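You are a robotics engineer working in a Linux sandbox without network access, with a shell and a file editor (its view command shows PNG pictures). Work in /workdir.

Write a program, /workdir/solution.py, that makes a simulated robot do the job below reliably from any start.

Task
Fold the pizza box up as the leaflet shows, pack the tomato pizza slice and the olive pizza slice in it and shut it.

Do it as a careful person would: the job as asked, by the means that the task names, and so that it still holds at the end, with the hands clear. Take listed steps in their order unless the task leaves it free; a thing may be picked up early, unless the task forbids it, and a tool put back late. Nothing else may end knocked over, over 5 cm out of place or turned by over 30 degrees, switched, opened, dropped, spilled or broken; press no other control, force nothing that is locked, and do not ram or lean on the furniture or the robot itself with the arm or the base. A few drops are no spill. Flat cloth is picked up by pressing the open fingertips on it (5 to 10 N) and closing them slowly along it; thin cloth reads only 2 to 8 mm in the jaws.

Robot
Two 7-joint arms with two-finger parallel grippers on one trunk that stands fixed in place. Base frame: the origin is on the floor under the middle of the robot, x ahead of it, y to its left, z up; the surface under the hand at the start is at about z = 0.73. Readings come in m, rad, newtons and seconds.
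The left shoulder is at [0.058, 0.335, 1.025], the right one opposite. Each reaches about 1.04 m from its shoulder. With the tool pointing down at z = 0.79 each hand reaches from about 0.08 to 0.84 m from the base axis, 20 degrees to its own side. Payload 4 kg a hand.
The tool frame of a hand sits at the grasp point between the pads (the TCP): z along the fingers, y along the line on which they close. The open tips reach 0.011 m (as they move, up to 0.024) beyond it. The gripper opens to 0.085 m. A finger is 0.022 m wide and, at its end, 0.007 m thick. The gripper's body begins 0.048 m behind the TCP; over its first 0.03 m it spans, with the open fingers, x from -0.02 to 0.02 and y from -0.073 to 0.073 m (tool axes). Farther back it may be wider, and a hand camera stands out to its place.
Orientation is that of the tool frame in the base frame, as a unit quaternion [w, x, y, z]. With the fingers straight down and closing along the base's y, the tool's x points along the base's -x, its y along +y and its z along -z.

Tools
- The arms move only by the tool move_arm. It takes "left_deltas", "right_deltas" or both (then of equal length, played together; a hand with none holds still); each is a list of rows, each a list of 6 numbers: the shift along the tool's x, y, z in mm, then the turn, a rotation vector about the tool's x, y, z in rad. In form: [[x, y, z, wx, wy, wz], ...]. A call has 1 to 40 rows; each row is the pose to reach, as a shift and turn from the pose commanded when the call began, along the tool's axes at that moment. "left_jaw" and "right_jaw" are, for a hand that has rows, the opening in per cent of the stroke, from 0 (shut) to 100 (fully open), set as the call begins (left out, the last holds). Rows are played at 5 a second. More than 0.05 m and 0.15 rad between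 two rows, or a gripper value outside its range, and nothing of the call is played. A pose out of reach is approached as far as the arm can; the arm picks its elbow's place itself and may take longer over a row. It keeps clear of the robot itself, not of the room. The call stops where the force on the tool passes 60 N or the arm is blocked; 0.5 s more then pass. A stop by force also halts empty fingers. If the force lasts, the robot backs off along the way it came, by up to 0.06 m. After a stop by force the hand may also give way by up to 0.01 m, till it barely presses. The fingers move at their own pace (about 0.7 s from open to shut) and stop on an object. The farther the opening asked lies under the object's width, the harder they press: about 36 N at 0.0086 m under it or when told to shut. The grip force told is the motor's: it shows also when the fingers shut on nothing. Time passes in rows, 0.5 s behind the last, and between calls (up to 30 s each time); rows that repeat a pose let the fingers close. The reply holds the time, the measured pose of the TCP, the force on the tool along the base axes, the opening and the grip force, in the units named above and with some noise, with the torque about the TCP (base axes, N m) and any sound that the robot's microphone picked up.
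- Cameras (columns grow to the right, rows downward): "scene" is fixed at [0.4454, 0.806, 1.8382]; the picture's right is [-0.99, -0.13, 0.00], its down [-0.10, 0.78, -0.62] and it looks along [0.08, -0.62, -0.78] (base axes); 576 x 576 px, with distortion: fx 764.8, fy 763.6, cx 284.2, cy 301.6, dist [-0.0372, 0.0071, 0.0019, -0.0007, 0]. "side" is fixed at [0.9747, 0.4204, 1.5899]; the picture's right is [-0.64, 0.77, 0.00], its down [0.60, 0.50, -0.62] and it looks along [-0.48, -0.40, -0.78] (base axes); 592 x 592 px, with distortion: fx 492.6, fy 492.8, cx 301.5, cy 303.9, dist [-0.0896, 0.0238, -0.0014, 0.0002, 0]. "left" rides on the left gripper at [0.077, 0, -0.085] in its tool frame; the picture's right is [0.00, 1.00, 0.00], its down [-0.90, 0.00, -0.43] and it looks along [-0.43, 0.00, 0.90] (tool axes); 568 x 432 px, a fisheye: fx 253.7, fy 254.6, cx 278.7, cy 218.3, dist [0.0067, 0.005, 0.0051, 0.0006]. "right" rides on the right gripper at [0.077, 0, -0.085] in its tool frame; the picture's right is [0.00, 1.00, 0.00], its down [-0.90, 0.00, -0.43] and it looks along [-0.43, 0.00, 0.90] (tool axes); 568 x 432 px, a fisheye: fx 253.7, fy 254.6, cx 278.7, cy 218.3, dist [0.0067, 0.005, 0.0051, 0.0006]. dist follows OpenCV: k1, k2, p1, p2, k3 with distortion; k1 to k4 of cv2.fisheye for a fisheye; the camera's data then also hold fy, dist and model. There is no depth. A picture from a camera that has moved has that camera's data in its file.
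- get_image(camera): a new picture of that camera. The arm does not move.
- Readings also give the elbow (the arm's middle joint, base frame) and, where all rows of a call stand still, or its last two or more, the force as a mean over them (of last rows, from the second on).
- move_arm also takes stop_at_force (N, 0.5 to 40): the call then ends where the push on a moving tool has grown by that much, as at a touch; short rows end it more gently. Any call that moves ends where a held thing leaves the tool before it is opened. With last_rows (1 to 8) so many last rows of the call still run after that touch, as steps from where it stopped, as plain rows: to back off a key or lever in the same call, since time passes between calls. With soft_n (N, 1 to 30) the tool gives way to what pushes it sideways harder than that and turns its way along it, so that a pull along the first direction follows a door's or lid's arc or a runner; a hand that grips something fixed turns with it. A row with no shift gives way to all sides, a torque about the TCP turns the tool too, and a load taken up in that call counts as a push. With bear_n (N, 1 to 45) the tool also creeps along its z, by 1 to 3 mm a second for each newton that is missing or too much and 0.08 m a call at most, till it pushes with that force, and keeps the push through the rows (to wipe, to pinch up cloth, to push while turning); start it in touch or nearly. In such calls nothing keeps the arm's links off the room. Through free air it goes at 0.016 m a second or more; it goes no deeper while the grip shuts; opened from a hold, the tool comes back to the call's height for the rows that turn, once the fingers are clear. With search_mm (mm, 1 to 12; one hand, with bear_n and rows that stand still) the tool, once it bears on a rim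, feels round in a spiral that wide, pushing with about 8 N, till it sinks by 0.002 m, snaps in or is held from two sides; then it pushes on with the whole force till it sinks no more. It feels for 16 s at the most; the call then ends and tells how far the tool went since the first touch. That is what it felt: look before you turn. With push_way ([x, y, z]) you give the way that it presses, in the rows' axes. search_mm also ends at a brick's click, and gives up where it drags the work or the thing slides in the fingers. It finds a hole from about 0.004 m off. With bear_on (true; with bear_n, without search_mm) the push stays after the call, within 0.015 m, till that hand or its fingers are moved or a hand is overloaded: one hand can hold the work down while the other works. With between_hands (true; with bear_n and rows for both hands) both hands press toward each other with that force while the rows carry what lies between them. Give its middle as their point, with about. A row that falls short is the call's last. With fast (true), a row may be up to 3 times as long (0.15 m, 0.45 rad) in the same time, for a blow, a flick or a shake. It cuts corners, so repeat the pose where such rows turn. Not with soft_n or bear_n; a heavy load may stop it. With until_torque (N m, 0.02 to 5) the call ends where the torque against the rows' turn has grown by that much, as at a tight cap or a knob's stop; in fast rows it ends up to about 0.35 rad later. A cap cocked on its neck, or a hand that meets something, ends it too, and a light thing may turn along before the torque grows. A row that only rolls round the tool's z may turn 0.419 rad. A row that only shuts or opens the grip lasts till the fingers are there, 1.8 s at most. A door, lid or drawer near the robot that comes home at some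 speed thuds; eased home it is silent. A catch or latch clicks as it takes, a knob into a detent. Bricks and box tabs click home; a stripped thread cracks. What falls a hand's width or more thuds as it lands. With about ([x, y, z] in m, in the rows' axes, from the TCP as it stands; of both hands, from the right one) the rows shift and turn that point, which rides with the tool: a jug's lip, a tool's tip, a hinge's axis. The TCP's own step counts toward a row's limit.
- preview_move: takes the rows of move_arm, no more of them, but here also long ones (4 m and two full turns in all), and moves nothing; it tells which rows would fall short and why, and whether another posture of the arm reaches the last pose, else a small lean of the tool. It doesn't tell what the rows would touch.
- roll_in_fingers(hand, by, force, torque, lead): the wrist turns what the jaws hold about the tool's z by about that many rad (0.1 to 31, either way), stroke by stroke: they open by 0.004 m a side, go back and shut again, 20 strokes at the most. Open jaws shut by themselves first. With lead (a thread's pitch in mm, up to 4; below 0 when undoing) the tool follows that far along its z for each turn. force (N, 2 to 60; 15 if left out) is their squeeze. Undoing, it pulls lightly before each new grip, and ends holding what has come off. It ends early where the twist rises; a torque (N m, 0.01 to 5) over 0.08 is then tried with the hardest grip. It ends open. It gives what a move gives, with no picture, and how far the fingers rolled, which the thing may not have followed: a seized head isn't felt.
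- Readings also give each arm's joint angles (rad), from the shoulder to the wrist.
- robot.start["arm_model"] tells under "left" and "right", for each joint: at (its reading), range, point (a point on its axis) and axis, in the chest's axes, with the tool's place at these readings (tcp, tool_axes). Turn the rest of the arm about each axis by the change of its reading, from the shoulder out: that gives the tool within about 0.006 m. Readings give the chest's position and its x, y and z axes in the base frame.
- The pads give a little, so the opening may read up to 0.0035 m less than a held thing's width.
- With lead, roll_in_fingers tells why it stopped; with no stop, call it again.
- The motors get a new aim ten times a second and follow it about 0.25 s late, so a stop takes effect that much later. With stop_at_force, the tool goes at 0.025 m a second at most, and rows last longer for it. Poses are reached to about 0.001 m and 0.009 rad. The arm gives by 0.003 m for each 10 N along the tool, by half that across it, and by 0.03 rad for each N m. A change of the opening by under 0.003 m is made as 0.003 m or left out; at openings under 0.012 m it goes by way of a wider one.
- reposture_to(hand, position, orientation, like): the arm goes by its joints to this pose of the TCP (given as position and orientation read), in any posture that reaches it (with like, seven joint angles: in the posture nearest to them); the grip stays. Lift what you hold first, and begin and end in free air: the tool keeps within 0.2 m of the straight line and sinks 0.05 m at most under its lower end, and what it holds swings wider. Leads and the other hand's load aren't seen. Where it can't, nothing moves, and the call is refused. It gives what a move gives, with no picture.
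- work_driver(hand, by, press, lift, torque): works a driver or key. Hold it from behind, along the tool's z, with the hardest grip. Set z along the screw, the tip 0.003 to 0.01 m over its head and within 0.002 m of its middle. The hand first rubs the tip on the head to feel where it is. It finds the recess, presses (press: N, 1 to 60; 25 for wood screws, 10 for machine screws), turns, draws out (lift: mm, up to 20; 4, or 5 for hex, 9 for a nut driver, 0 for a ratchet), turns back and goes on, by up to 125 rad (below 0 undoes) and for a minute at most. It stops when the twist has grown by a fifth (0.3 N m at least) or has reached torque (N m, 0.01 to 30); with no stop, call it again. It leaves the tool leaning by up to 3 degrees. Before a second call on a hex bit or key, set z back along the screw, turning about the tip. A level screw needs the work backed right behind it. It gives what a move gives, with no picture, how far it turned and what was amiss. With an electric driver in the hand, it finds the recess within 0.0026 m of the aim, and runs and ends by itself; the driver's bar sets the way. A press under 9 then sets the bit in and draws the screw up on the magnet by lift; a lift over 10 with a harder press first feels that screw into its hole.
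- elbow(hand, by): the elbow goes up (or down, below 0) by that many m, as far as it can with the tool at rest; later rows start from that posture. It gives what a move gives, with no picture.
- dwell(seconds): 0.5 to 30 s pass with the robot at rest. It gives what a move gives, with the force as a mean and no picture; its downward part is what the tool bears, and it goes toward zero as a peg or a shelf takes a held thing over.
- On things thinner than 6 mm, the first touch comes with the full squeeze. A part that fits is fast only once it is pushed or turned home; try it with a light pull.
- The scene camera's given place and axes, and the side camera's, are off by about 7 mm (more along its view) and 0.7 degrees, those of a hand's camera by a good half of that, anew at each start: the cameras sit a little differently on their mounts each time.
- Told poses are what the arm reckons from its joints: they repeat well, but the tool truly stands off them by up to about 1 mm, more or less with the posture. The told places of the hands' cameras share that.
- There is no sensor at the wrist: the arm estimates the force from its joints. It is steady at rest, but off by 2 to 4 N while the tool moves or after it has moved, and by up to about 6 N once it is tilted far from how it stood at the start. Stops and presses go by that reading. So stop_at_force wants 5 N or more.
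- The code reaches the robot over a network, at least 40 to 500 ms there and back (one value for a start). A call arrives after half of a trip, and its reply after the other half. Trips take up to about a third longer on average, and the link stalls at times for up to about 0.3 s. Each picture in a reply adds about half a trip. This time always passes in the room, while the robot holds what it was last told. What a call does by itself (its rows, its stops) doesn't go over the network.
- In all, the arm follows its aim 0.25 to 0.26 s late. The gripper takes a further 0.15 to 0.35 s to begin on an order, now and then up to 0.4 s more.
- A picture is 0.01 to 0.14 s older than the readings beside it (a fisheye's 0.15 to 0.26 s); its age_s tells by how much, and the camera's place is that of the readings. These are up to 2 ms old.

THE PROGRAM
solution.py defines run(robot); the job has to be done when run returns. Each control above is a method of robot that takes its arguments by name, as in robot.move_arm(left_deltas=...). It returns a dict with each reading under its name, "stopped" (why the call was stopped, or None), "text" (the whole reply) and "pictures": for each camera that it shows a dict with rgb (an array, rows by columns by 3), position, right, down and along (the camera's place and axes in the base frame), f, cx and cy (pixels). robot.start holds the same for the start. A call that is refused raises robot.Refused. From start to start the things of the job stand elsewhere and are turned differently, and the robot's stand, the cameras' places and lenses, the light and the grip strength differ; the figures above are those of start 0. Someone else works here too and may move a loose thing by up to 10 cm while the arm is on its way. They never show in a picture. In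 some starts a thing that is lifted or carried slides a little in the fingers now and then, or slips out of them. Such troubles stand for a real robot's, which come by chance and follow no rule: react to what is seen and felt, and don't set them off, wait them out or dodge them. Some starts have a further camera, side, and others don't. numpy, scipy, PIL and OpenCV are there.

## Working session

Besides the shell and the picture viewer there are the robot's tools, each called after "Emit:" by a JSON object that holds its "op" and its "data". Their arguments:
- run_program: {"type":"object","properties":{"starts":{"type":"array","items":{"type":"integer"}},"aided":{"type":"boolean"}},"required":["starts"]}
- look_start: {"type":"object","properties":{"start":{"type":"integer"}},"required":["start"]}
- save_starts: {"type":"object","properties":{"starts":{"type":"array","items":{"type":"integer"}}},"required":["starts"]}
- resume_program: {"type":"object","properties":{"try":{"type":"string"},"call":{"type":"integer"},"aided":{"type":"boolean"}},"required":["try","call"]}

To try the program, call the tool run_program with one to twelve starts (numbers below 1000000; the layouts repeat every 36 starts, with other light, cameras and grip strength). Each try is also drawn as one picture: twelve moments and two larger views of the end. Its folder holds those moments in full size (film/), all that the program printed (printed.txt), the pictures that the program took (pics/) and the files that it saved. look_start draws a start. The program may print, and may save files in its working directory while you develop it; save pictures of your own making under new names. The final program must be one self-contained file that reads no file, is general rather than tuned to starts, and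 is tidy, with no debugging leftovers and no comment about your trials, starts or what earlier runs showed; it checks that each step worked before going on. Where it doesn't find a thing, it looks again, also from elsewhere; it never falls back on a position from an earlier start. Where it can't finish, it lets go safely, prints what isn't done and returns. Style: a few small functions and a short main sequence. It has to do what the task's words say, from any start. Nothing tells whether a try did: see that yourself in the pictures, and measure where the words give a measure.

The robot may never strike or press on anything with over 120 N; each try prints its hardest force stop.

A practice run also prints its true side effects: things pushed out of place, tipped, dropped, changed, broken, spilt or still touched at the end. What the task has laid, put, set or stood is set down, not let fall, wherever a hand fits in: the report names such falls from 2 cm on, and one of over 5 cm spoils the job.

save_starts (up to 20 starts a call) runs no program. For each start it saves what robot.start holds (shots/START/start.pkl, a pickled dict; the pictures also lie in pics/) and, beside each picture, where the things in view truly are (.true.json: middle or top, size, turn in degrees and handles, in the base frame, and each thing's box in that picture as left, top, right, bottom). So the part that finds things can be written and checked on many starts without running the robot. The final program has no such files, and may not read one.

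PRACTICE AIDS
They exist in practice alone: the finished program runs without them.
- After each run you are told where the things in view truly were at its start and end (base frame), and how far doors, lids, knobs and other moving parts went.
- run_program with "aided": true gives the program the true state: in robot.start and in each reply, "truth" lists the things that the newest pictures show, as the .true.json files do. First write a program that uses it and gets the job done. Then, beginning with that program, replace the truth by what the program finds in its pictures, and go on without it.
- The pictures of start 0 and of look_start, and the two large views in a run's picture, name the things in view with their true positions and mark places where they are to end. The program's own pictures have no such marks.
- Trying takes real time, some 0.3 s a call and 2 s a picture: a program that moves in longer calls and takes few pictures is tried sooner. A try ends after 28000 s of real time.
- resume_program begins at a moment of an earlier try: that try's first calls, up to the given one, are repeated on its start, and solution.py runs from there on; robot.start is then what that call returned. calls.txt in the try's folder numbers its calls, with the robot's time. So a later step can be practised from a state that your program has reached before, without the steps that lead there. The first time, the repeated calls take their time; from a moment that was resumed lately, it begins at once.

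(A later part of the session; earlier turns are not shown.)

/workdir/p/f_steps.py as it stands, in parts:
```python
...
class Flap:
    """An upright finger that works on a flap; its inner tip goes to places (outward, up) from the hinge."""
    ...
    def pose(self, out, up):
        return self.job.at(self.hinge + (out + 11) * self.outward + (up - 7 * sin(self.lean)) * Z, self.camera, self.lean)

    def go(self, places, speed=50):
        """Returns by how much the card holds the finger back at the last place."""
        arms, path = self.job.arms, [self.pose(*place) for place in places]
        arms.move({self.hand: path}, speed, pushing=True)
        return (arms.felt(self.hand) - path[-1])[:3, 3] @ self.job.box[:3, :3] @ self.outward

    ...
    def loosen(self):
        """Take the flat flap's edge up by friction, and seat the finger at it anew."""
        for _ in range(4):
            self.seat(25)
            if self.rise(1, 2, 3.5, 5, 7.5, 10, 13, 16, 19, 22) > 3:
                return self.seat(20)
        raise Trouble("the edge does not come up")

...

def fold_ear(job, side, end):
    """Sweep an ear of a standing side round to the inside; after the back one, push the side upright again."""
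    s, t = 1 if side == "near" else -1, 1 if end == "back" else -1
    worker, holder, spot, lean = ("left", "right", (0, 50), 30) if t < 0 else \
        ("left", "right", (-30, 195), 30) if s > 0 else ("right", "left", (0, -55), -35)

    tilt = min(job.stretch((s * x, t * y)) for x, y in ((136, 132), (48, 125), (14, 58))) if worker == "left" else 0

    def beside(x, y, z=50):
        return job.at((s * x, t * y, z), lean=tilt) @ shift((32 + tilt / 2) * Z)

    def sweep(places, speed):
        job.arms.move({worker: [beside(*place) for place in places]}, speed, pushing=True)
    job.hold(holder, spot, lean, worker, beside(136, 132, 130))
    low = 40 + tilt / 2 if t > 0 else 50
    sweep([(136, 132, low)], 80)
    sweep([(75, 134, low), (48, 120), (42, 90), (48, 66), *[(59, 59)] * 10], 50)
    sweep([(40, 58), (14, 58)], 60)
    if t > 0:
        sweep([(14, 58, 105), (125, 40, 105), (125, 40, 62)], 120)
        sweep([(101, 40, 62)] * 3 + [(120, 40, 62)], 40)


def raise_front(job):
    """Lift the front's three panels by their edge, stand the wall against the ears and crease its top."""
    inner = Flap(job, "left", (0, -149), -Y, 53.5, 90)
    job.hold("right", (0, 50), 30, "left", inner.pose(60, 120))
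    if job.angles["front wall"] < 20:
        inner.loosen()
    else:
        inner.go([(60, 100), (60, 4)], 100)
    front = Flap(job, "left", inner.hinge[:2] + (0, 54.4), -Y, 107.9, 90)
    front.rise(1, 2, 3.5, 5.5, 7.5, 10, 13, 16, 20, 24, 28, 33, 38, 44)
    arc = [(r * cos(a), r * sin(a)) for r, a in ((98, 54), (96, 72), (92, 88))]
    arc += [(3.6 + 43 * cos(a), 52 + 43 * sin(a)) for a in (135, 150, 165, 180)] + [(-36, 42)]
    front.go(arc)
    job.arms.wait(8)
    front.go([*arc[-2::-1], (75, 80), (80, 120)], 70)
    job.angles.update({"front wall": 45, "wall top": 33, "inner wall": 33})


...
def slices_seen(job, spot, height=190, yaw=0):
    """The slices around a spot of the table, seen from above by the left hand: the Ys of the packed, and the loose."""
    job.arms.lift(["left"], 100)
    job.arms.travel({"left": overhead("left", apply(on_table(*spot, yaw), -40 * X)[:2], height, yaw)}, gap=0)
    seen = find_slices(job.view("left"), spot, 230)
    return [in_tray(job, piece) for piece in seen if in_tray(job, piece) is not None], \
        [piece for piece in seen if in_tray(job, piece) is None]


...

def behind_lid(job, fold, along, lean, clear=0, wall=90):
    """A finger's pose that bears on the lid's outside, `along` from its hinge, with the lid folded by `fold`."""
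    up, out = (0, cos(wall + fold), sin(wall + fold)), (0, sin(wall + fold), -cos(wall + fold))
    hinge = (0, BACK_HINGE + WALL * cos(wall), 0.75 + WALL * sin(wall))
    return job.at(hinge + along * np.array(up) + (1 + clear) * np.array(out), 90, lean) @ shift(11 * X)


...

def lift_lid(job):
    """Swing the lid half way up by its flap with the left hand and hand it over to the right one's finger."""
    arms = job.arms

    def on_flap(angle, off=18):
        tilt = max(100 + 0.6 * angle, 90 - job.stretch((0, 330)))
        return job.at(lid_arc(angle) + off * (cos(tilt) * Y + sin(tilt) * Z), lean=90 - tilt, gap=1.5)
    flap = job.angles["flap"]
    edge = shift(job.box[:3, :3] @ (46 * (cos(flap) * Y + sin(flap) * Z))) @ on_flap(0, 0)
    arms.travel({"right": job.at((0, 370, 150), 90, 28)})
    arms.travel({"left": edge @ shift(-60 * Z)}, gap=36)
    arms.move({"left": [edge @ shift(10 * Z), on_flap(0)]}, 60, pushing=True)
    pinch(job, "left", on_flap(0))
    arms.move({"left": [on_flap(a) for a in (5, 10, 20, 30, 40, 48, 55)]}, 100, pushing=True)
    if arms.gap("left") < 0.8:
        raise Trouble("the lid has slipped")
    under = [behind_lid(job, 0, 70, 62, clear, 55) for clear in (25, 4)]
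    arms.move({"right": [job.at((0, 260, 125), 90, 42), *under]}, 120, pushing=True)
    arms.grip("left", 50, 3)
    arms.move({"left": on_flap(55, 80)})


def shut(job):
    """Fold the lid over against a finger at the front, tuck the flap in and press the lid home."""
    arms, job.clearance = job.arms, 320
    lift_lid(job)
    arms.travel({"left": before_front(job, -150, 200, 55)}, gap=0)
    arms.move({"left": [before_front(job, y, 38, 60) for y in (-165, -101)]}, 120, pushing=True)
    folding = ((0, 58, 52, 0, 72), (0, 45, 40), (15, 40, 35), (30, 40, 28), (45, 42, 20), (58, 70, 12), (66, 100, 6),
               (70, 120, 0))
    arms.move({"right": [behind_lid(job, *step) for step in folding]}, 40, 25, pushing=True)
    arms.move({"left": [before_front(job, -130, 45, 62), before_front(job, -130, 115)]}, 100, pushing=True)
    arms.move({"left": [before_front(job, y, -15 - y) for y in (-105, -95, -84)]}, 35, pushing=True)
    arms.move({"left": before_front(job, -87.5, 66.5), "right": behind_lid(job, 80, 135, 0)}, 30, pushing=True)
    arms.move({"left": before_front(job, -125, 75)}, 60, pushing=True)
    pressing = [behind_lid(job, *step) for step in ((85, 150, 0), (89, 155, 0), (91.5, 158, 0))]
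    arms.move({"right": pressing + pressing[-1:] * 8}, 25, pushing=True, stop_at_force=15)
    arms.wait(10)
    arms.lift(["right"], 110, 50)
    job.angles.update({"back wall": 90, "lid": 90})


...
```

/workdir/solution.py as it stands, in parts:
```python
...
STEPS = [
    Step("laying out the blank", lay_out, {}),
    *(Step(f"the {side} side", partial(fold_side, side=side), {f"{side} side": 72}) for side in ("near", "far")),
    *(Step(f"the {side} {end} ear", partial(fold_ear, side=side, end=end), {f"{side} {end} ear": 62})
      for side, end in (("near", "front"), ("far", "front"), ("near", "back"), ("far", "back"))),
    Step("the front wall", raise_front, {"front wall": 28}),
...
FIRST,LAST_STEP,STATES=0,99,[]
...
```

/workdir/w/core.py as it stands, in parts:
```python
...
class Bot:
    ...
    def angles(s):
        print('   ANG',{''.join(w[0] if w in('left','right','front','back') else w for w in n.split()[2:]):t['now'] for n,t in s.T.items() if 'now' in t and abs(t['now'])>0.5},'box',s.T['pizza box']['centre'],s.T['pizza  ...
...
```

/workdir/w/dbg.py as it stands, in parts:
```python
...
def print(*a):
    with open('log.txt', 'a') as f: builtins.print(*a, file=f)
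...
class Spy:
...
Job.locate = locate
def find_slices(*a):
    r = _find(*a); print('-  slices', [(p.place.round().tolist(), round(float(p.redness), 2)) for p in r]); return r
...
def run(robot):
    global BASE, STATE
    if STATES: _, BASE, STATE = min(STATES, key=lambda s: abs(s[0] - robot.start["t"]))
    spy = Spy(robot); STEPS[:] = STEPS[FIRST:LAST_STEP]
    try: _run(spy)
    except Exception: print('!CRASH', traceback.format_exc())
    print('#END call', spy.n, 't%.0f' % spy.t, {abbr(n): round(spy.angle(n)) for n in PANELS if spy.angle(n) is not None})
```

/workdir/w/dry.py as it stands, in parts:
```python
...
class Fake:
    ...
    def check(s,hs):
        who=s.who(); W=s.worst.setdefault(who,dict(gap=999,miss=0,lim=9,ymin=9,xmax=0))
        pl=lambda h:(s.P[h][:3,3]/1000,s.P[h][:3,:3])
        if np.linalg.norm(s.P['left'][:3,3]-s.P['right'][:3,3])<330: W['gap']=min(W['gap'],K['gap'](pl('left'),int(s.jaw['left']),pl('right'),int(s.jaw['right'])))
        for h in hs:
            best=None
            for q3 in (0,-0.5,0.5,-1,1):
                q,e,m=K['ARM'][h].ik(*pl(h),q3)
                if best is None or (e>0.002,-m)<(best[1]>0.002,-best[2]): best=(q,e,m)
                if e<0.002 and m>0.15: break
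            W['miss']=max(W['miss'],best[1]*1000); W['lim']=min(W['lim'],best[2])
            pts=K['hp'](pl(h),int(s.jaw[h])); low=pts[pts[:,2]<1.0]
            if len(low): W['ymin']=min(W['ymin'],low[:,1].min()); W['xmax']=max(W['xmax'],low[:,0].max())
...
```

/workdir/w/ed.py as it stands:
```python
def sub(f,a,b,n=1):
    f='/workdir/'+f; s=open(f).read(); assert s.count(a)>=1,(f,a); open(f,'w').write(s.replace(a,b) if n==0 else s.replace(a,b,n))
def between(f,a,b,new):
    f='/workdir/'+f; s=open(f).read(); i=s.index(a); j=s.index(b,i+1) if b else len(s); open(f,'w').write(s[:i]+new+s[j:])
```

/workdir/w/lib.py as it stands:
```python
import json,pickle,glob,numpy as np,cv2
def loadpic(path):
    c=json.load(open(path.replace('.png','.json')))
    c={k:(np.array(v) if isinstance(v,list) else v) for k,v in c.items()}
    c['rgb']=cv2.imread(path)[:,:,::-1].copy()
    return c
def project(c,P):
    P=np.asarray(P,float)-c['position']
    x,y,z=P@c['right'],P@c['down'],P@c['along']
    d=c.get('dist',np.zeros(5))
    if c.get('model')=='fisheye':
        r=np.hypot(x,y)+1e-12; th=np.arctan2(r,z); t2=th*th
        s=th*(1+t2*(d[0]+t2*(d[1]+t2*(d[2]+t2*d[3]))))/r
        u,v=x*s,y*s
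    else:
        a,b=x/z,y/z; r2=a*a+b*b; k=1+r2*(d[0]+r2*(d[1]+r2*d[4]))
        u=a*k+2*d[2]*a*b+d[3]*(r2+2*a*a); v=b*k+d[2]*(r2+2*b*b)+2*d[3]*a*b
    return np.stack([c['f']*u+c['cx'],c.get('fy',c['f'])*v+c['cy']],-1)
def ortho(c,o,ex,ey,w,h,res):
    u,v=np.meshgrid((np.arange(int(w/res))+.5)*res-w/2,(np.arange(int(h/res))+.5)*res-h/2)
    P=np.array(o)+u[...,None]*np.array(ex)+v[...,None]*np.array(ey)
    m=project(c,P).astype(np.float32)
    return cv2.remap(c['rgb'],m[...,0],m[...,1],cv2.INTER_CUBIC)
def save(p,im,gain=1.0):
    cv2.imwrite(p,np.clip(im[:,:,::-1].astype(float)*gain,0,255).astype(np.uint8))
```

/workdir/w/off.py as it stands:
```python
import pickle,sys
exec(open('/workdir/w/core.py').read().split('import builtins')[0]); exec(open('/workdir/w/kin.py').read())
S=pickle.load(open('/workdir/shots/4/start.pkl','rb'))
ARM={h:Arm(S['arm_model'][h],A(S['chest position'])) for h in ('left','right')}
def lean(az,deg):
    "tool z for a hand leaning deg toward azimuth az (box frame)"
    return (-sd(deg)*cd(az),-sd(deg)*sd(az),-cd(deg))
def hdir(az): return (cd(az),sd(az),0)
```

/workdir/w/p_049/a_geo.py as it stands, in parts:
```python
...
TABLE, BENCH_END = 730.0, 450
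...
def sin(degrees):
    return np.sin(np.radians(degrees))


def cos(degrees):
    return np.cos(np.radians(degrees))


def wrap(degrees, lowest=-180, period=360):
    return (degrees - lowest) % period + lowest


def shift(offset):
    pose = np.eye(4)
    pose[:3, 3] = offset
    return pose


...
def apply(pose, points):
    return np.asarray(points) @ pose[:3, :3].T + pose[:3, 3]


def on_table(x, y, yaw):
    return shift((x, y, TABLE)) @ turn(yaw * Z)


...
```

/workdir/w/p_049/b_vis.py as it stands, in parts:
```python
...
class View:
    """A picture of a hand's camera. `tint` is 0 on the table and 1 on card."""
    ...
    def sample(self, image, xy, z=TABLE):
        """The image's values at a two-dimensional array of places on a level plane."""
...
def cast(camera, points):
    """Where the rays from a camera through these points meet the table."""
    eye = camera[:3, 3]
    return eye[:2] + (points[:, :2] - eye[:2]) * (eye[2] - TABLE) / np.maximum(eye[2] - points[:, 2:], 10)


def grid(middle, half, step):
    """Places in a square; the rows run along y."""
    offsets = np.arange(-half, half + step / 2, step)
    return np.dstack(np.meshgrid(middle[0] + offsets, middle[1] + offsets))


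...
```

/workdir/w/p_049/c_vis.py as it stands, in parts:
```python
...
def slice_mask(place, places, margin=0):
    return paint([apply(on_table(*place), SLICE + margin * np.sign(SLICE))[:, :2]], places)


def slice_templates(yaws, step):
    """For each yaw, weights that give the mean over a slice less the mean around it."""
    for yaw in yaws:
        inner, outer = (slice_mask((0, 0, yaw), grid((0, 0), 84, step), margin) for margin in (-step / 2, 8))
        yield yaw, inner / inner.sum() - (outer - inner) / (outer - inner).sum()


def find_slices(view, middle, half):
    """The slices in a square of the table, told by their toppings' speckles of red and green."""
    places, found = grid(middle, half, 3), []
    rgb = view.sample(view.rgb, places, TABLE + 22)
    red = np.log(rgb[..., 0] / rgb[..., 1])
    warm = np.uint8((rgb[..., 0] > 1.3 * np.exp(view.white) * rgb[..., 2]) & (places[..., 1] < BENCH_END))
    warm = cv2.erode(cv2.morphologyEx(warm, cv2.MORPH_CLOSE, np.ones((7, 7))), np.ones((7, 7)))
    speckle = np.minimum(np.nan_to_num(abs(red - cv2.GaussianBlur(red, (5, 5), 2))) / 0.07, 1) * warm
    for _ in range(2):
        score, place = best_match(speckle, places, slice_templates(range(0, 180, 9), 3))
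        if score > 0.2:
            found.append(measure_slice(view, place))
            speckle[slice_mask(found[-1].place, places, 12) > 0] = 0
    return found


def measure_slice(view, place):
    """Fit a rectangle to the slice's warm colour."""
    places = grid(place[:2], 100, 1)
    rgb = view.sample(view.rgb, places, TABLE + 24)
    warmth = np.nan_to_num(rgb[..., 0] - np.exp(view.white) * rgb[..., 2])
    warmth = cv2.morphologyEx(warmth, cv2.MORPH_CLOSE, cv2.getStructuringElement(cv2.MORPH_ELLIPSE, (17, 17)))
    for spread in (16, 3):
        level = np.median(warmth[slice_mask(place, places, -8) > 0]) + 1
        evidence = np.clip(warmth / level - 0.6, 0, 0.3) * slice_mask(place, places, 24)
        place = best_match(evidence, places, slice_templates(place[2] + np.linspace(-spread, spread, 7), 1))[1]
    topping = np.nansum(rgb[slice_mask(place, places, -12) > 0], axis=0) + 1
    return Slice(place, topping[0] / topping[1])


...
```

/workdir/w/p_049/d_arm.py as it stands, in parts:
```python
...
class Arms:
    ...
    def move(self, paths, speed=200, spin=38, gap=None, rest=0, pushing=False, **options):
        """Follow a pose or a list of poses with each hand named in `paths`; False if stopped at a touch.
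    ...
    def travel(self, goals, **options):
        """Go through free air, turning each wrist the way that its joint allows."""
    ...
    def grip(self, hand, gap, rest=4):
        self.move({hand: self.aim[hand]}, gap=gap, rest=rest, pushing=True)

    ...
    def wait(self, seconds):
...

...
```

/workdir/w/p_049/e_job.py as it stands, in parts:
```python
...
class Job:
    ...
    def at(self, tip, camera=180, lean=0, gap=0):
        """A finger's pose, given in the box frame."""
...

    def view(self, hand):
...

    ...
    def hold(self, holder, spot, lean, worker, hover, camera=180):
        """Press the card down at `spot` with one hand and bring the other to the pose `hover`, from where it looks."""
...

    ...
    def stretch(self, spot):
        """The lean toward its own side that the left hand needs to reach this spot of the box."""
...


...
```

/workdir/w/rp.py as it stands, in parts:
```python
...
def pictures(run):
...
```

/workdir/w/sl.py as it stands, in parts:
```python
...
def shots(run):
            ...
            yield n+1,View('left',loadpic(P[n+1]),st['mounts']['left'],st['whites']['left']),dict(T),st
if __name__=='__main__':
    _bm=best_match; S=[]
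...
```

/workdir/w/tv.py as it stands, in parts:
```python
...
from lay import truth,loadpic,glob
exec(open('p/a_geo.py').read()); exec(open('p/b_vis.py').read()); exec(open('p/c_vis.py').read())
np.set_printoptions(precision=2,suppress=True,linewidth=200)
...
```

View /workdir/w/a.png

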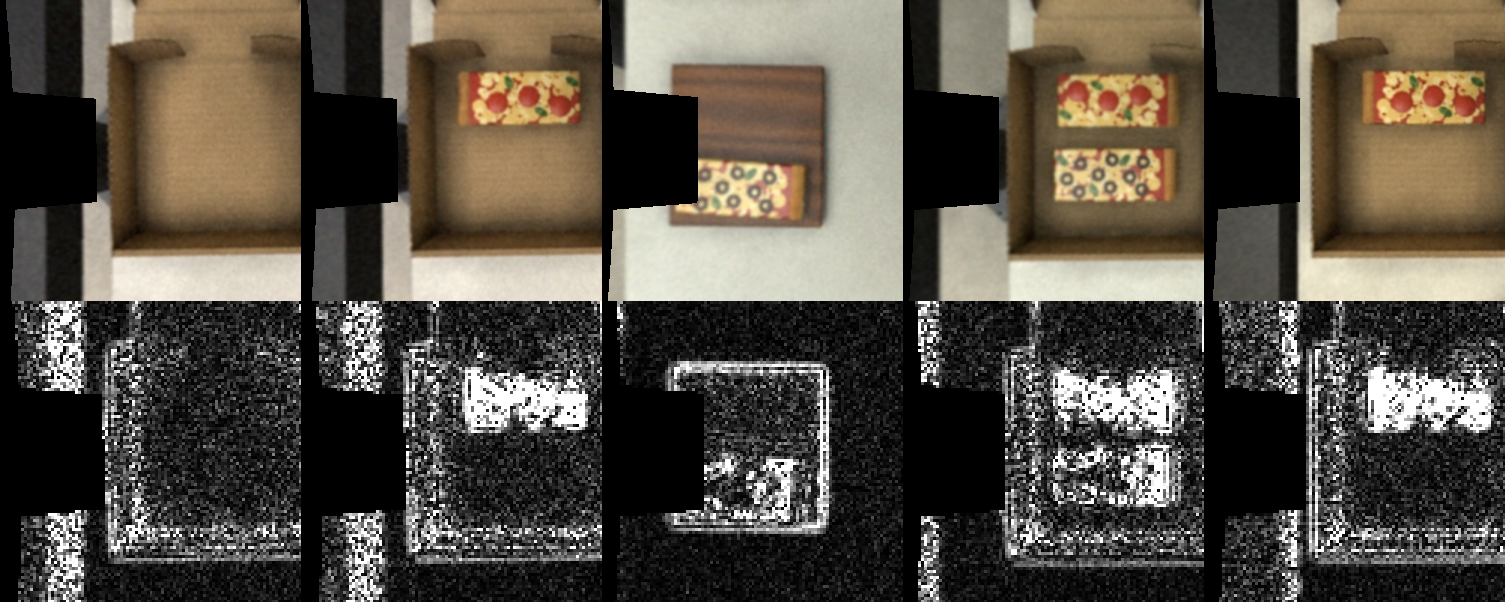

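```bash
cd /workdir; cat > w/x.py <<'EOF'
import sys; sys.path.insert(0,'/workdir/w')
from ed import *
between('p/b_vis.py','def find_slices','def measure_slice','''def find_slices(view, middle, half):
    """The slices in a square of the table, told by their toppings' speckles, which are no straight edges."""
    places, found = grid(middle, half, 3), []
    rgb = view.sample(view.rgb, places, TABLE + 22)
    warm = np.uint8((rgb[..., 0] > 1.3 * np.exp(view.white) * rgb[..., 2]) & (places[..., 1] < BENCH_END))
    warm = cv2.erode(cv2.morphologyEx(warm, cv2.MORPH_CLOSE, np.ones((7, 7))), np.ones((7, 7)))
    green = rgb[..., 1] / np.nanpercentile(view.rgb[..., 1], 95)
    texture = np.sqrt(np.nan_to_num(cv2.cornerMinEigenVal(np.float32(np.nan_to_num(green)), 5)).clip(0))
    speckle = np.clip(texture / 0.04 - 0.5, 0, 1) * warm
    for _ in range(2):
        score, place = best_match(speckle, places, slice_templates(range(0, 180, 9), 3))
        if score > 0.25:
            found.append(measure_slice(view, place))
            speckle[slice_mask(found[-1].place, places, 12) > 0] = 0
    return found


''')
s=open('/workdir/w/sl.py').read()
s=s[:s.index("if __name__")]+'''def surveys(run):
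    P=pictures(run); T={}
    for l in open(f'/workdir/runs/{run}/log.txt'):
        for k,v in re.findall(r'(tomato|olive|box)\\[([^\\]]*)\\]',l): T[k]=np.array(eval(v),float)
        if l.startswith('#STEP'): break
    st=pickle.load(open(f'/workdir/runs/{run}/state_9.pkl','rb'))
    for n in (4,8): yield n,View('left',loadpic(P[n]),st['mounts']['left'],st['whites']['left']),T,st
if __name__=='__main__':
    _bm=best_match; S=[]; TR=[]; FA=[]; quiet='q' in sys.argv
    def best_match(e,pl,t):
        r=_bm(e,pl,t)
        if pl[0,1,0]-pl[0,0,0]==3: S.append(float(r[0]))
        return r
    import rp; rp.best_match=best_match
    for run in [a for a in sys.argv[1:] if a!='q']:
        for n,v,T,st in [*(surveys(run) if glob.glob(f'/workdir/runs/{run}/state_9.pkl') else []),*shots(run)]:
            S.clear(); c=v.camera; mid=cast(c,(c[:3,3]+c[:3,2]*50)[None])[0]
            f=find_slices(v,mid,230) if n>9 else find_slices(v,(480,100),360); o=[]; odd=False
            for p,s in zip(f,S):
                k=min(('tomato','olive'),key=lambda k:np.linalg.norm(T[k][:2]-p.place[:2])); e=p.place[:2]-T[k][:2]
                o.append(f"{k[0]} e{e.round().astype(int).tolist()} {wrap(p.place[2]-T[k][3],-90,180):.0f}d s{s:.2f} r{p.redness:.2f}")
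                (TR if np.linalg.norm(e)<30 else FA).append(round(s,2)); odd|=abs(e).max()>3.5 or s<0.5
            FA+=[round(s,2) for s in S[len(f):]]; odd|=any(s>0.12 for s in S[len(f):]) or n<10 and len(f)<2
            if odd or not quiet: print(run.replace('_start','_'),n,'h%.0f'%(c[2,3]-730),o,np.round(S[len(f):],2).tolist())
    print(len(TR),'true',sorted(TR)[:8],np.median(TR),'false',sorted(FA)[-8:])
'''
open('/workdir/w/sl.py','w').write(s)
EOF
python3 w/x.py; python3 w/sl.py q 049_start63 049_start39 049_start55 049_start64 052_start55 052_start39 052_start40 048_start89
```

```text
Traceback (most recent call last):
  File "/workdir/w/x.py", line 3, in <module>
    between('p/b_vis.py','def find_slices','def measure_slice','''def find_slices(view, middle, half):
    ~~~~~~~^^^^^^^^^^^^^^^^^^^^^^^^^^^^^^^^^^^^^^^^^^^^^^^^^^^^^^^^^^^^^^^^^^^^^^^^^^^^^^^^^^^^^^^^^^^
  File "/workdir/w/ed.py", line 4, in between
    f='/workdir/'+f; s=open(f).read(); i=s.index(a); j=s.index(b,i+1) if b else len(s); open(f,'w').write(s[:i]+new+s[j:])
                                         ~~~~~~~^^^
ValueError: substring not found
Traceback (most recent call last):
  File "/workdir/w/sl.py", line 23, in <module>
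    for n,v,T,st in shots(run):
                    ~~~~~^^^^^
  File "/workdir/w/sl.py", line 5, in shots
    P=pictures(run); T={}; on=False; n=0; st=None
  File "/workdir/w/rp.py", line 9, in pictures
    calls=[int(l.split()[0]) for l in open(d+'/calls.txt') if 'get_image' in l]
                                      ~~~~^^^^^^^^^^^^^^^^
FileNotFoundError: [Errno 2] No such file or directory: '/workdir/runs/q/calls.txt'
```

```bash
cd /workdir; sed -i "s#between('p/b_vis.py'#between('p/c_vis.py'#" w/x.py; python3 w/x.py; python3 w/sl.py q 049_start63 049_start39 049_start55 049_start64 052_start55 052_start39 052_start40 048_start89
```

```text
049_63 304 h307 [] [0.24, 0.24]
049_63 307 h306 ['t e[-1, -3] 1d s0.69 r1.37', 'o e[15, -1] 0d s0.66 r1.15'] []
049_63 326 h307 ['o e[17, 0] 0d s0.63 r1.15'] [0.01]
049_63 329 h227 ['o e[4, -1] -1d s0.66 r1.17'] [0.0]
052_55 278 h300 ['o e[2, 3] 0d s0.47 r1.28'] [0.05]
052_55 297 h301 ['t e[-1, 2] 0d s0.65 r1.53', 'o e[1, 3] 0d s0.46 r1.28'] []
052_40 249 h298 [] [0.18, 0.18]
052_40 272 h298 [] [0.16, 0.16]
052_40 291 h298 ['t e[1, 1] 0d s0.65 r1.55'] [0.19]
052_40 310 h298 ['t e[-4, 2] 2d s0.66 r1.55', 'o e[-1, -2] 0d s0.71 r1.23'] []
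048_89 4 h428 ['t e[2, 4] 1d s0.77 r1.46', 'o e[2, 3] 1d s0.55 r1.24'] []
79 true [0.46, 0.47, 0.55, 0.57, 0.57, 0.58, 0.58, 0.58] 0.73 false [0.07, 0.16, 0.16, 0.18, 0.18, 0.19, 0.24, 0.24]
```

```bash
cd /workdir; cat > w/x.py <<'EOF'
import sys; sys.path.insert(0,'/workdir/w')
from ed import *
F='p/f_steps.py'
sub('p/c_vis.py','if score > 0.25:','if score > 0.35:')
sub(F,'apply(on_table(*spot, yaw), -40 * X)','apply(on_table(*spot, yaw), -55 * X)')
between(F,'def fold_ear(job','    front = Flap(job','''def fold_ear(job, side, end):
    """Sweep an ear round to the inside. The finger must not lean over it, or its lower corner digs into the creases."""
    s, t = 1 if side == "near" else -1, 1 if end == "back" else -1
    path = np.array([(128, 134), (75, 134), (48, 120), (42, 90), (48, 66), (59, 59), (40, 58), (14, 58)]) * (s, t)
    lean = min(job.stretch(spot) for spot in path)
    if t < 0:
        worker, holding = "left", ("right", (0, 50), 30)
    elif s > 0 and not lean:
        worker, holding = "left", ("right", (-30, 195), 30)
    else:
        worker, holding, lean = "right", ("left", (0, -55), -35), 40 * (s > 0)
    poses = [job.at((*spot, 16), lean=lean) for spot in path]
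    job.hold(*holding, worker, shift(85 * Z) @ poses[0])
    job.arms.move({worker: poses[0]}, 80)
    job.arms.move({worker: poses[1:6] + poses[5:6] * 9 + poses[6:]}, 50, pushing=True)


def straighten_sides(job):
    """Sweeping the ears has pushed the sides outward; push them upright again."""
    for s in (1, -1):
        places = ((125, 100), (125, 30), (101, 30), (125, 30), (125, 100))
        poses = [job.at((s * x, -50, z), lean=job.stretch((s * 125, -50))) for x, z in places]
        job.arms.move({"left": poses[:2]})
        job.arms.move({"left": poses[2:3] * 3}, 40, pushing=True)
        job.arms.move({"left": poses[3:]})


def raise_front(job):
    """Lift the front's three panels by their edge, stand the wall against the ears and crease its top."""
    inner = Flap(job, "left", (0, -149), -Y, 53.5, 90)
    job.hold("right", (0, 50), 30, "left", job.at((125, -50, 110)))
    straighten_sides(job)
    job.arms.travel({"left": inner.pose(60, 120)})
    if job.angles["front wall"] < 20:
        inner.loosen()
    else:
        inner.go([(60, 100), (60, 4)], 100)
''')
sub(F,'job.angles.update({"front wall": 45, "wall top": 33, "inner wall": 33})','job.angles.update({"front wall": 50, "wall top": 58, "inner wall": 8})')
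between(F,'def behind_lid(job','def lift_lid','''def astride(job, y, z, lean):
    """The right hand's open jaws behind the box: the lower tip lies at (y, z), the upper one bears on the lid."""
    return job.at((0, y - 40 * cos(lean), z + 40 * sin(lean)), lean=lean, gap=80)


''')
between(F,'    arms.travel({"right": job.at((0, 370','    arms.travel({"left": edge','')
between(F,'    under = [behind_lid','    arms.grip("left", 50, 3)','''    arms.travel({"right": astride(job, 300, 110, 40)}, gap=80)
    arms.move({"right": [astride(job, *step) for step in ((275, 50, 50), (235, 24, 62), (209, 22, 62))]},
              120, pushing=True)
''')
between(F,'    arms.travel({"left": before_front','    job.angles.update({"back wall": 90, "lid": 90})','''    arms.travel({"left": job.at((0, -150, 190), lean=-55)}, gap=0)
    arms.move({"left": [job.at((0, y, 38), lean=-60) for y in (-185, -99)]}, 100, pushing=True)
    folding = ((150, 34, 62), (110, 40, 62), (95.6, 42, 58), (95.6, 42, 42), (95.6, 42, 27))
    arms.move({"right": [astride(job, *step) for step in folding]}, 50, 20, pushing=True)
    tucking = [job.at((0, y, z), lean=-70) for y, z in ((-130, 45), (-130, 112), (-105, 92), (-93, 82), (-79, 76),
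                                                       (-86.5, 63), (-125, 72))]
    arms.move({"left": tucking[:2]}, 100, pushing=True)
    arms.move({"left": tucking[2:5]}, 35, pushing=True)
    arms.move({"left": tucking[5], "right": astride(job, 95.6, 42, 17)}, 10, 7, pushing=True)
    arms.move({"left": tucking[6]}, 60, pushing=True)
    arms.move({"right": astride(job, 95.6, 42, 6)}, 20, 7, pushing=True)
    arms.wait(5)
    arms.move({"right": [astride(job, 99, 45, 7), astride(job, 100, 100, 7)]}, 40)
''')
sub(F,'''    job.angles.update({"back wall": 90, "lid": 90})''','''    job.angles.update({"back wall": 90, "lid": 90})''')
EOF
python3 w/x.py; sed -n '/^def lift_lid/,/^def shut/p' p/f_steps.py; python3 w/dry.py 28 3 19 6 0 27 2>&1 | tail -20
```

```text
def lift_lid(job):
    """Swing the lid half way up by its flap with the left hand and hand it over to the right one's finger."""
    arms = job.arms

    def on_flap(angle, off=18):
        tilt = max(100 + 0.6 * angle, 90 - job.stretch((0, 330)))
        return job.at(lid_arc(angle) + off * (cos(tilt) * Y + sin(tilt) * Z), lean=90 - tilt, gap=1.5)
    flap = job.angles["flap"]
    edge = shift(job.box[:3, :3] @ (46 * (cos(flap) * Y + sin(flap) * Z))) @ on_flap(0, 0)
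    arms.travel({"left": edge @ shift(-60 * Z)}, gap=36)
    arms.move({"left": [edge @ shift(10 * Z), on_flap(0)]}, 60, pushing=True)
    pinch(job, "left", on_flap(0))
    arms.move({"left": [on_flap(a) for a in (5, 10, 20, 30, 40, 48, 55)]}, 100, pushing=True)
    if arms.gap("left") < 0.8:
        raise Trouble("the lid has slipped")
    arms.travel({"right": astride(job, 300, 110, 40)}, gap=80)
    arms.move({"right": [astride(job, *step) for step in ((275, 50, 50), (235, 24, 62), (209, 22, 62))]},
              120, pushing=True)
    arms.grip("left", 50, 3)
    arms.move({"left": on_flap(55, 80)})


def shut(job):
layout 28 calls 245 t 571 edge 226 board -40 [ 341. -175.  180.]
    shut.lift_lid {'gap': 0.0, 'miss': 0.0, 'lim': 0.47, 'ymin': -0.73, 'xmax': 0.44}
layout 3 calls 245 t 566 edge 226 board 221 [341. -10. 180.]
    lay_out.drag {'gap': 999.0, 'miss': 0.23, 'lim': -0.04, 'ymin': -0.42, 'xmax': 0.6}
    shut.lift_lid {'gap': 0.0, 'miss': 0.0, 'lim': 0.24, 'ymin': -0.57, 'xmax': 0.44}
layout 19 calls 251 t 581 edge 176 board 8 [ 310. -127.  180.]
    shut.lift_lid {'gap': 0.0, 'miss': 0.0, 'lim': 0.31, 'ymin': -0.68, 'xmax': 0.41}
layout 6 calls 245 t 566 edge 276 board -31 [ 391. -166.  180.]
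    pack.pick {'gap': 999.0, 'miss': 0.0, 'lim': 0.88, 'ymin': -0.05, 'xmax': 0.71}
    shut.lift_lid {'gap': 0.0, 'miss': 0.0, 'lim': 0.58, 'ymin': -0.72, 'xmax': 0.49}
layout 0 calls 245 t 570 edge 326 board 137 [441 -10 180]
    shut.lift_lid {'gap': 0.0, 'miss': 0.0, 'lim': 0.53, 'ymin': -0.57, 'xmax': 0.54}
layout 27 calls 269 t 610 edge 276 board 180 [391 -10 180]
    shut.lift_lid {'gap': 0.0, 'miss': 0.0, 'lim': 0.38, 'ymin': -0.57, 'xmax': 0.49}
```

```bash
cd /workdir; cat > w/x.py <<'EOF'
import sys; sys.path.insert(0,'/workdir/w')
from ed import *
F='p/f_steps.py'
sub(F,'    arms.travel({"left": edge @','    arms.travel({"right": job.at((0, 410, 220), lean=12)})\n    arms.travel({"left": edge @')
sub(F,'astride(job, 300, 110, 40)','astride(job, 345, 90, 30)')
sub(F,'((275, 50, 50), (235','((290, 45, 48), (235')
sub('w/dry.py','low=pts[pts[:,2]<1.0]','low=pts[pts[:,2]<1.0]; W["ymin"]=min(W["ymin"],pts[:,1].min())')
EOF
python3 w/x.py; python3 w/dry.py 28 3 2>&1 | tail -20; python3 - <<'EOF'
import sys; sys.path.insert(0,'/workdir/w')
from lib import *
import cv2
out=[]
for s in (28,19,6,24,34):
    c=loadpic(f'/workdir/shots/{s}/pics/000_scene.png'); res=0.003
    im=np.ascontiguousarray(np.clip(ortho(c,np.array([0.5,-0.7,0.73]),[0,-1,0],[-1,0,0],0.8,0.9,res)*1.8,0,255).astype(np.uint8)[:,:,::-1])
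    for y in (-0.7,-0.8,-0.9): x=int((-(y+0.7)+0.4)/res); cv2.line(im,(x,0),(x,40),(0,0,255))
    out.append(im)
cv2.imwrite('/workdir/w/a.png',np.hstack(out))
EOF
```

```text
layout 28 calls 246 t 573 edge 226 board -40 [ 341. -175.  180.]
layout 3 calls 246 t 568 edge 226 board 221 [341. -10. 180.]
    lay_out.drag {'gap': 999.0, 'miss': 0.23, 'lim': -0.04, 'ymin': -0.44, 'xmax': 0.6}
```

View /workdir/w/a.png

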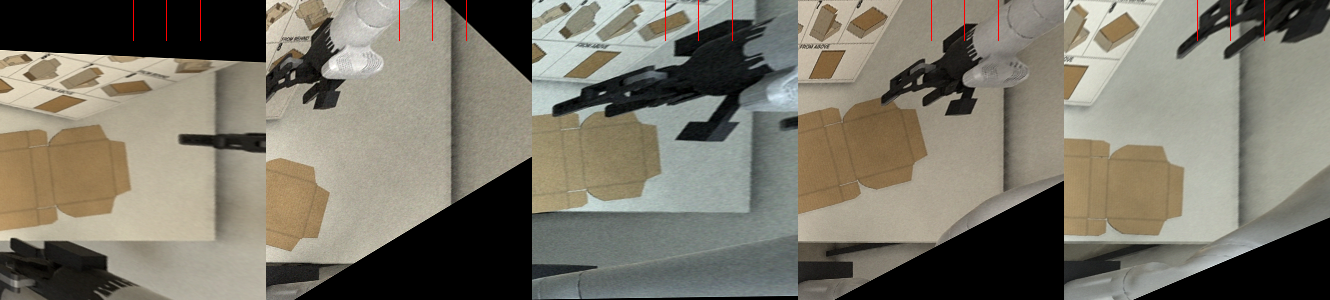

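```bash
cd /workdir; cat > w/mk.py <<'EOF'
"""mk.py [final] | [run:call[:steps] ...]: build solution.py"""
import sys,glob,pickle,re,numpy as np
src=''.join(open(f).read() for f in sorted(glob.glob('/workdir/p/*.py')))
a=sys.argv[1:]
if a!=['final']:
    states=[]
    for rc in a:
        run,call,n=(rc+':99').split(':')[:3]; d=glob.glob(f'/workdir/runs/{run}*')[0]
        m=re.search(r'#STEP (.*) call %s t(\d+)'%call,open(d+'/log.txt').read())
        states.append((float(m[2]),int(call),m[1],int(n),pickle.load(open(f'{d}/state_{call}.pkl','rb'))))
    np.set_printoptions(precision=5,linewidth=10**6)
    src+='\nfrom numpy import array\nSTATES=%r\nBASE,STATE=0,None\n'%(states,)+open('/workdir/w/dbg.py').read()
open('/workdir/solution.py','w').write(src); compile(src,'s','exec')
EOF
cat > w/x.py <<'EOF'
import sys; sys.path.insert(0,'/workdir/w')
from ed import *
between('w/dbg.py','    if STATES:','    try: _run','''    if STATES:
        _, BASE, name, n, STATE = min(STATES, key=lambda s: abs(s[0] - robot.start["t"]))
        STEPS[:] = STEPS[[s.name for s in STEPS].index(name):][:n]
    spy = Spy(robot)
''')
EOF
python3 w/x.py; python3 w/mk.py 052_start39:305 052_start64:75:4
```

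```text
(no output)
```

Emit:
{"op": "resume_program", "data": {"try": "052_start39", "call": 305, "aided": true}}

```text
start 39: the program ran to its end; ended at 735 s after 28 calls; force stops 0; side effects: none; picture: runs/053_start39/film.png
truly, at the start (base frame, m): pizza box middle [0.426, 0.0, 0.731], turned -153.0 degrees; tomato pizza slice middle [0.434, 0.372, 0.75], turned 14.0 degrees; pizza box inside top [0.427, -0.001, 0.732], turned -153.0 degrees; olive pizza slice middle [0.458, 0.289, 0.75], turned 19.0 degrees; bottle pump middle [0.551, 0.62, 0.796], turned 0.0 degrees; serving board middle [0.446, 0.33, 0.736], turned -74.0 degrees; pizza box right side middle [0.322, -0.054, 0.731], turned to 0.0 degrees (shut 90.0, open 0.0); pizza box front wall middle [0.371, 0.107, 0.731], turned to -0.0 degrees (shut 90.0, open 0.0); pizza box right front ear middle [0.267, 0.054, 0.731], turned to -0.0 degrees (shut 90.0, open 0.0); pizza box wall top middle [0.358, 0.132, 0.731], turned to -0.0 degrees (shut 90.0, open 0.0); pizza box back wall middle [0.482, -0.107, 0.731], turned to -0.0 degrees (shut 90.0, open 0.0); pizza box right back ear middle [0.378, -0.161, 0.731], turned to 0.0 degrees (shut 90.0, open 0.0); pizza box left side middle [0.53, 0.054, 0.731], turned to 0.0 degrees (shut 90.0, open 0.0); pizza box inner wall middle [0.345, 0.157, 0.731], turned to -0.0 degrees (shut 90.0, open 0.0); pizza box left front ear middle [0.474, 0.161, 0.731], turned to -0.0 degrees (shut 90.0, open 0.0); palm brush middle [0.63, 0.625, 0.774], turned 90.0 degrees
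truly, at the end (base frame, m): pizza box middle [0.344, -0.014, 0.731], turned 179.0 degrees; tomato pizza slice middle [0.345, -0.058, 0.74], turned -2.0 degrees; pizza box inside top [0.344, -0.015, 0.732], turned 179.0 degrees; olive pizza slice middle [0.458, 0.289, 0.75], turned 19.0 degrees; pizza box wall top middle [0.346, 0.079, 0.783], turned to 91.3 degrees (shut 90.0, open 0.0); pizza box lid middle [0.344, -0.019, 0.781], turned to 93.0 degrees (shut 90.0, open 0.0); pizza box lid flap middle [0.346, 0.073, 0.758], turned to 87.0 degrees (shut 90.0, open 0.0); pizza box inner wall middle [0.346, 0.076, 0.757], turned to 87.9 degrees (shut 90.0, open 0.0); pizza box front wall middle [0.347, 0.081, 0.757], turned to 89.5 degrees (shut 90.0, open 0.0); pizza box right front ear middle [0.284, 0.08, 0.757], turned to 89.6 degrees (shut 90.0, open 0.0); pizza box left front ear middle [0.408, 0.077, 0.757], turned to 89.6 degrees (shut 90.0, open 0.0); pizza box right lid wing middle [0.258, -0.014, 0.761], turned to 91.7 degrees (shut 90.0, open 0.0); pizza box back wall middle [0.342, -0.109, 0.757], turned to 88.0 degrees (shut 90.0, open 0.0); pizza box right side middle [0.253, -0.012, 0.757], turned to 89.3 degrees (shut 90.0, open 0.0); pizza box right back ear middle [0.279, -0.105, 0.757], turned to 89.5 degrees (shut 90.0, open 0.0); pizza box left back ear middle [0.406, -0.108, 0.757], turned to 89.5 degrees (shut 90.0, open 0.0)
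truly, parts that move: pizza box right side turns from 90 (shut) to 0 (open) degrees: 0 at the start, 0 to 147.3 on the way, 89.3 at the end; pizza box front wall turns from 90 (shut) to 0 (open) degrees: -0 at the start, -0.1 to 90.5 on the way, 89.5 at the end; pizza box right front ear turns from 90 (shut) to 0 (open) degrees: -0 at the start, -23.2 to 152.7 on the way, 89.6 at the end; pizza box wall top turns from 90 (shut) to 0 (open) degrees: -0 at the start, -0 to 102.8 on the way, 91.3 at the end; pizza box back wall turns from 90 (shut) to 0 (open) degrees: -0 at the start, -4.4 to 90.5 on the way, 88 at the end; pizza box right back ear turns from 90 (shut) to 0 (open) degrees: 0 at the start, -23.1 to 150.2 on the way, 89.5 at the end; pizza box left side turns from 90 (shut) to 0 (open) degrees: 0 at the start, 0 to 149.5 on the way, 89.3 at the end; pizza box inner wall turns from 90 (shut) to 0 (open) degrees: -0 at the start, -0 to 105.5 on the way, 87.9 at the end
```

Emit:
{"op": "resume_program", "data": {"try": "052_start64", "call": 75, "aided": true}}

```text
start 64: the program ran to its end; ended at 360 s after 99 calls; force stops 0; side effects: none; picture: runs/054_start64/film.png
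truly, at the start (base frame, m): pizza box middle [0.401, -0.299, 0.731], turned -173.0 degrees; tomato pizza slice middle [0.401, 0.097, 0.75], turned 55.0 degrees; pizza box inside top [0.401, -0.3, 0.732], turned -173.0 degrees; olive pizza slice middle [0.473, 0.05, 0.75], turned 60.0 degrees; pizza box left back ear middle [0.532, -0.403, 0.731], turned to 0.0 degrees (shut 90.0, open 0.0); pizza box back wall middle [0.416, -0.418, 0.731], turned to -0.0 degrees (shut 90.0, open 0.0); pizza box left side middle [0.517, -0.284, 0.731], turned to 0.0 degrees (shut 90.0, open 0.0); pizza box leaflet middle [0.724, -0.328, 0.863], turned -103.0 degrees; serving board middle [0.437, 0.073, 0.736], turned -33.0 degrees; pizza box left lid wing middle [0.539, -0.524, 0.731], turned to 0.0 degrees (shut 90.0, open 0.0); pizza box lid middle [0.431, -0.534, 0.731], turned to 0.0 degrees (shut 90.0, open 0.0); pizza box inner wall middle [0.378, -0.123, 0.731], turned to -0.0 degrees (shut 90.0, open 0.0); pizza box right back ear middle [0.3, -0.433, 0.731], turned to 0.0 degrees (shut 90.0, open 0.0); pizza box wall top middle [0.382, -0.151, 0.731], turned to -0.0 degrees (shut 90.0, open 0.0); pizza box right side middle [0.285, -0.314, 0.731], turned to 0.0 degrees (shut 90.0, open 0.0); pizza box left front ear middle [0.501, -0.163, 0.731], turned to -0.0 degrees (shut 90.0, open 0.0)
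truly, at the end (base frame, m): pizza box middle [0.403, -0.311, 0.731], turned 180.0 degrees; tomato pizza slice middle [0.401, 0.097, 0.75], turned 55.0 degrees; pizza box inside top [0.403, -0.312, 0.732], turned 180.0 degrees; olive pizza slice middle [0.473, 0.05, 0.75], turned 60.0 degrees; pizza box wall top middle [0.403, -0.219, 0.783], turned to 95.4 degrees (shut 90.0, open 0.0); pizza box front wall middle [0.403, -0.216, 0.757], turned to 89.5 degrees (shut 90.0, open 0.0); pizza box inner wall middle [0.403, -0.221, 0.757], turned to 83.8 degrees (shut 90.0, open 0.0); pizza box right front ear middle [0.342, -0.219, 0.757], turned to 89.6 degrees (shut 90.0, open 0.0); pizza box left front ear middle [0.465, -0.219, 0.757], turned to 89.6 degrees (shut 90.0, open 0.0); pizza box right back ear middle [0.339, -0.408, 0.757], turned to 81.1 degrees (shut 90.0, open 0.0); pizza box right side middle [0.312, -0.311, 0.757], turned to 89.8 degrees (shut 90.0, open 0.0); pizza box lid middle [0.403, -0.549, 0.731], turned to 0.0 degrees (shut 90.0, open 0.0); pizza box back wall middle [0.403, -0.432, 0.731], turned to -0.0 degrees (shut 90.0, open 0.0); pizza box right lid wing middle [0.295, -0.553, 0.731], turned to 0.2 degrees (shut 90.0, open 0.0); pizza box left back ear middle [0.467, -0.408, 0.757], turned to 80.1 degrees (shut 90.0, open 0.0); pizza box left side middle [0.494, -0.311, 0.757], turned to 89.8 degrees (shut 90.0, open 0.0)
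truly, parts that move: pizza box left back ear turns from 90 (shut) to 0 (open) degrees: 0 at the start, -27.7 to 80.3 on the way, 80.1 at the end; pizza box back wall turns from 90 (shut) to 0 (open) degrees: -0 at the start, -1.2 to 0.3 on the way, -0 at the end; pizza box left side turns from 90 (shut) to 0 (open) degrees: 0 at the start, 0 to 149.4 on the way, 89.8 at the end; pizza box left lid wing turns from 90 (shut) to 0 (open) degrees: 0 at the start, 0 to 0.2 on the way, 0.2 at the end; pizza box lid turns from 90 (shut) to 0 (open) degrees: 0 at the start, -0.3 to 0.3 on the way, 0 at the end; pizza box inner wall turns from 90 (shut) to 0 (open) degrees: -0 at the start, -0 to 106.8 on the way, 83.8 at the end; pizza box right back ear turns from 90 (shut) to 0 (open) degrees: 0 at the start, -25.9 to 81.4 on the way, 81.1 at the end; pizza box wall top turns from 90 (shut) to 0 (open) degrees: -0 at the start, -0 to 96.7 on the way, 95.4 at the end
```

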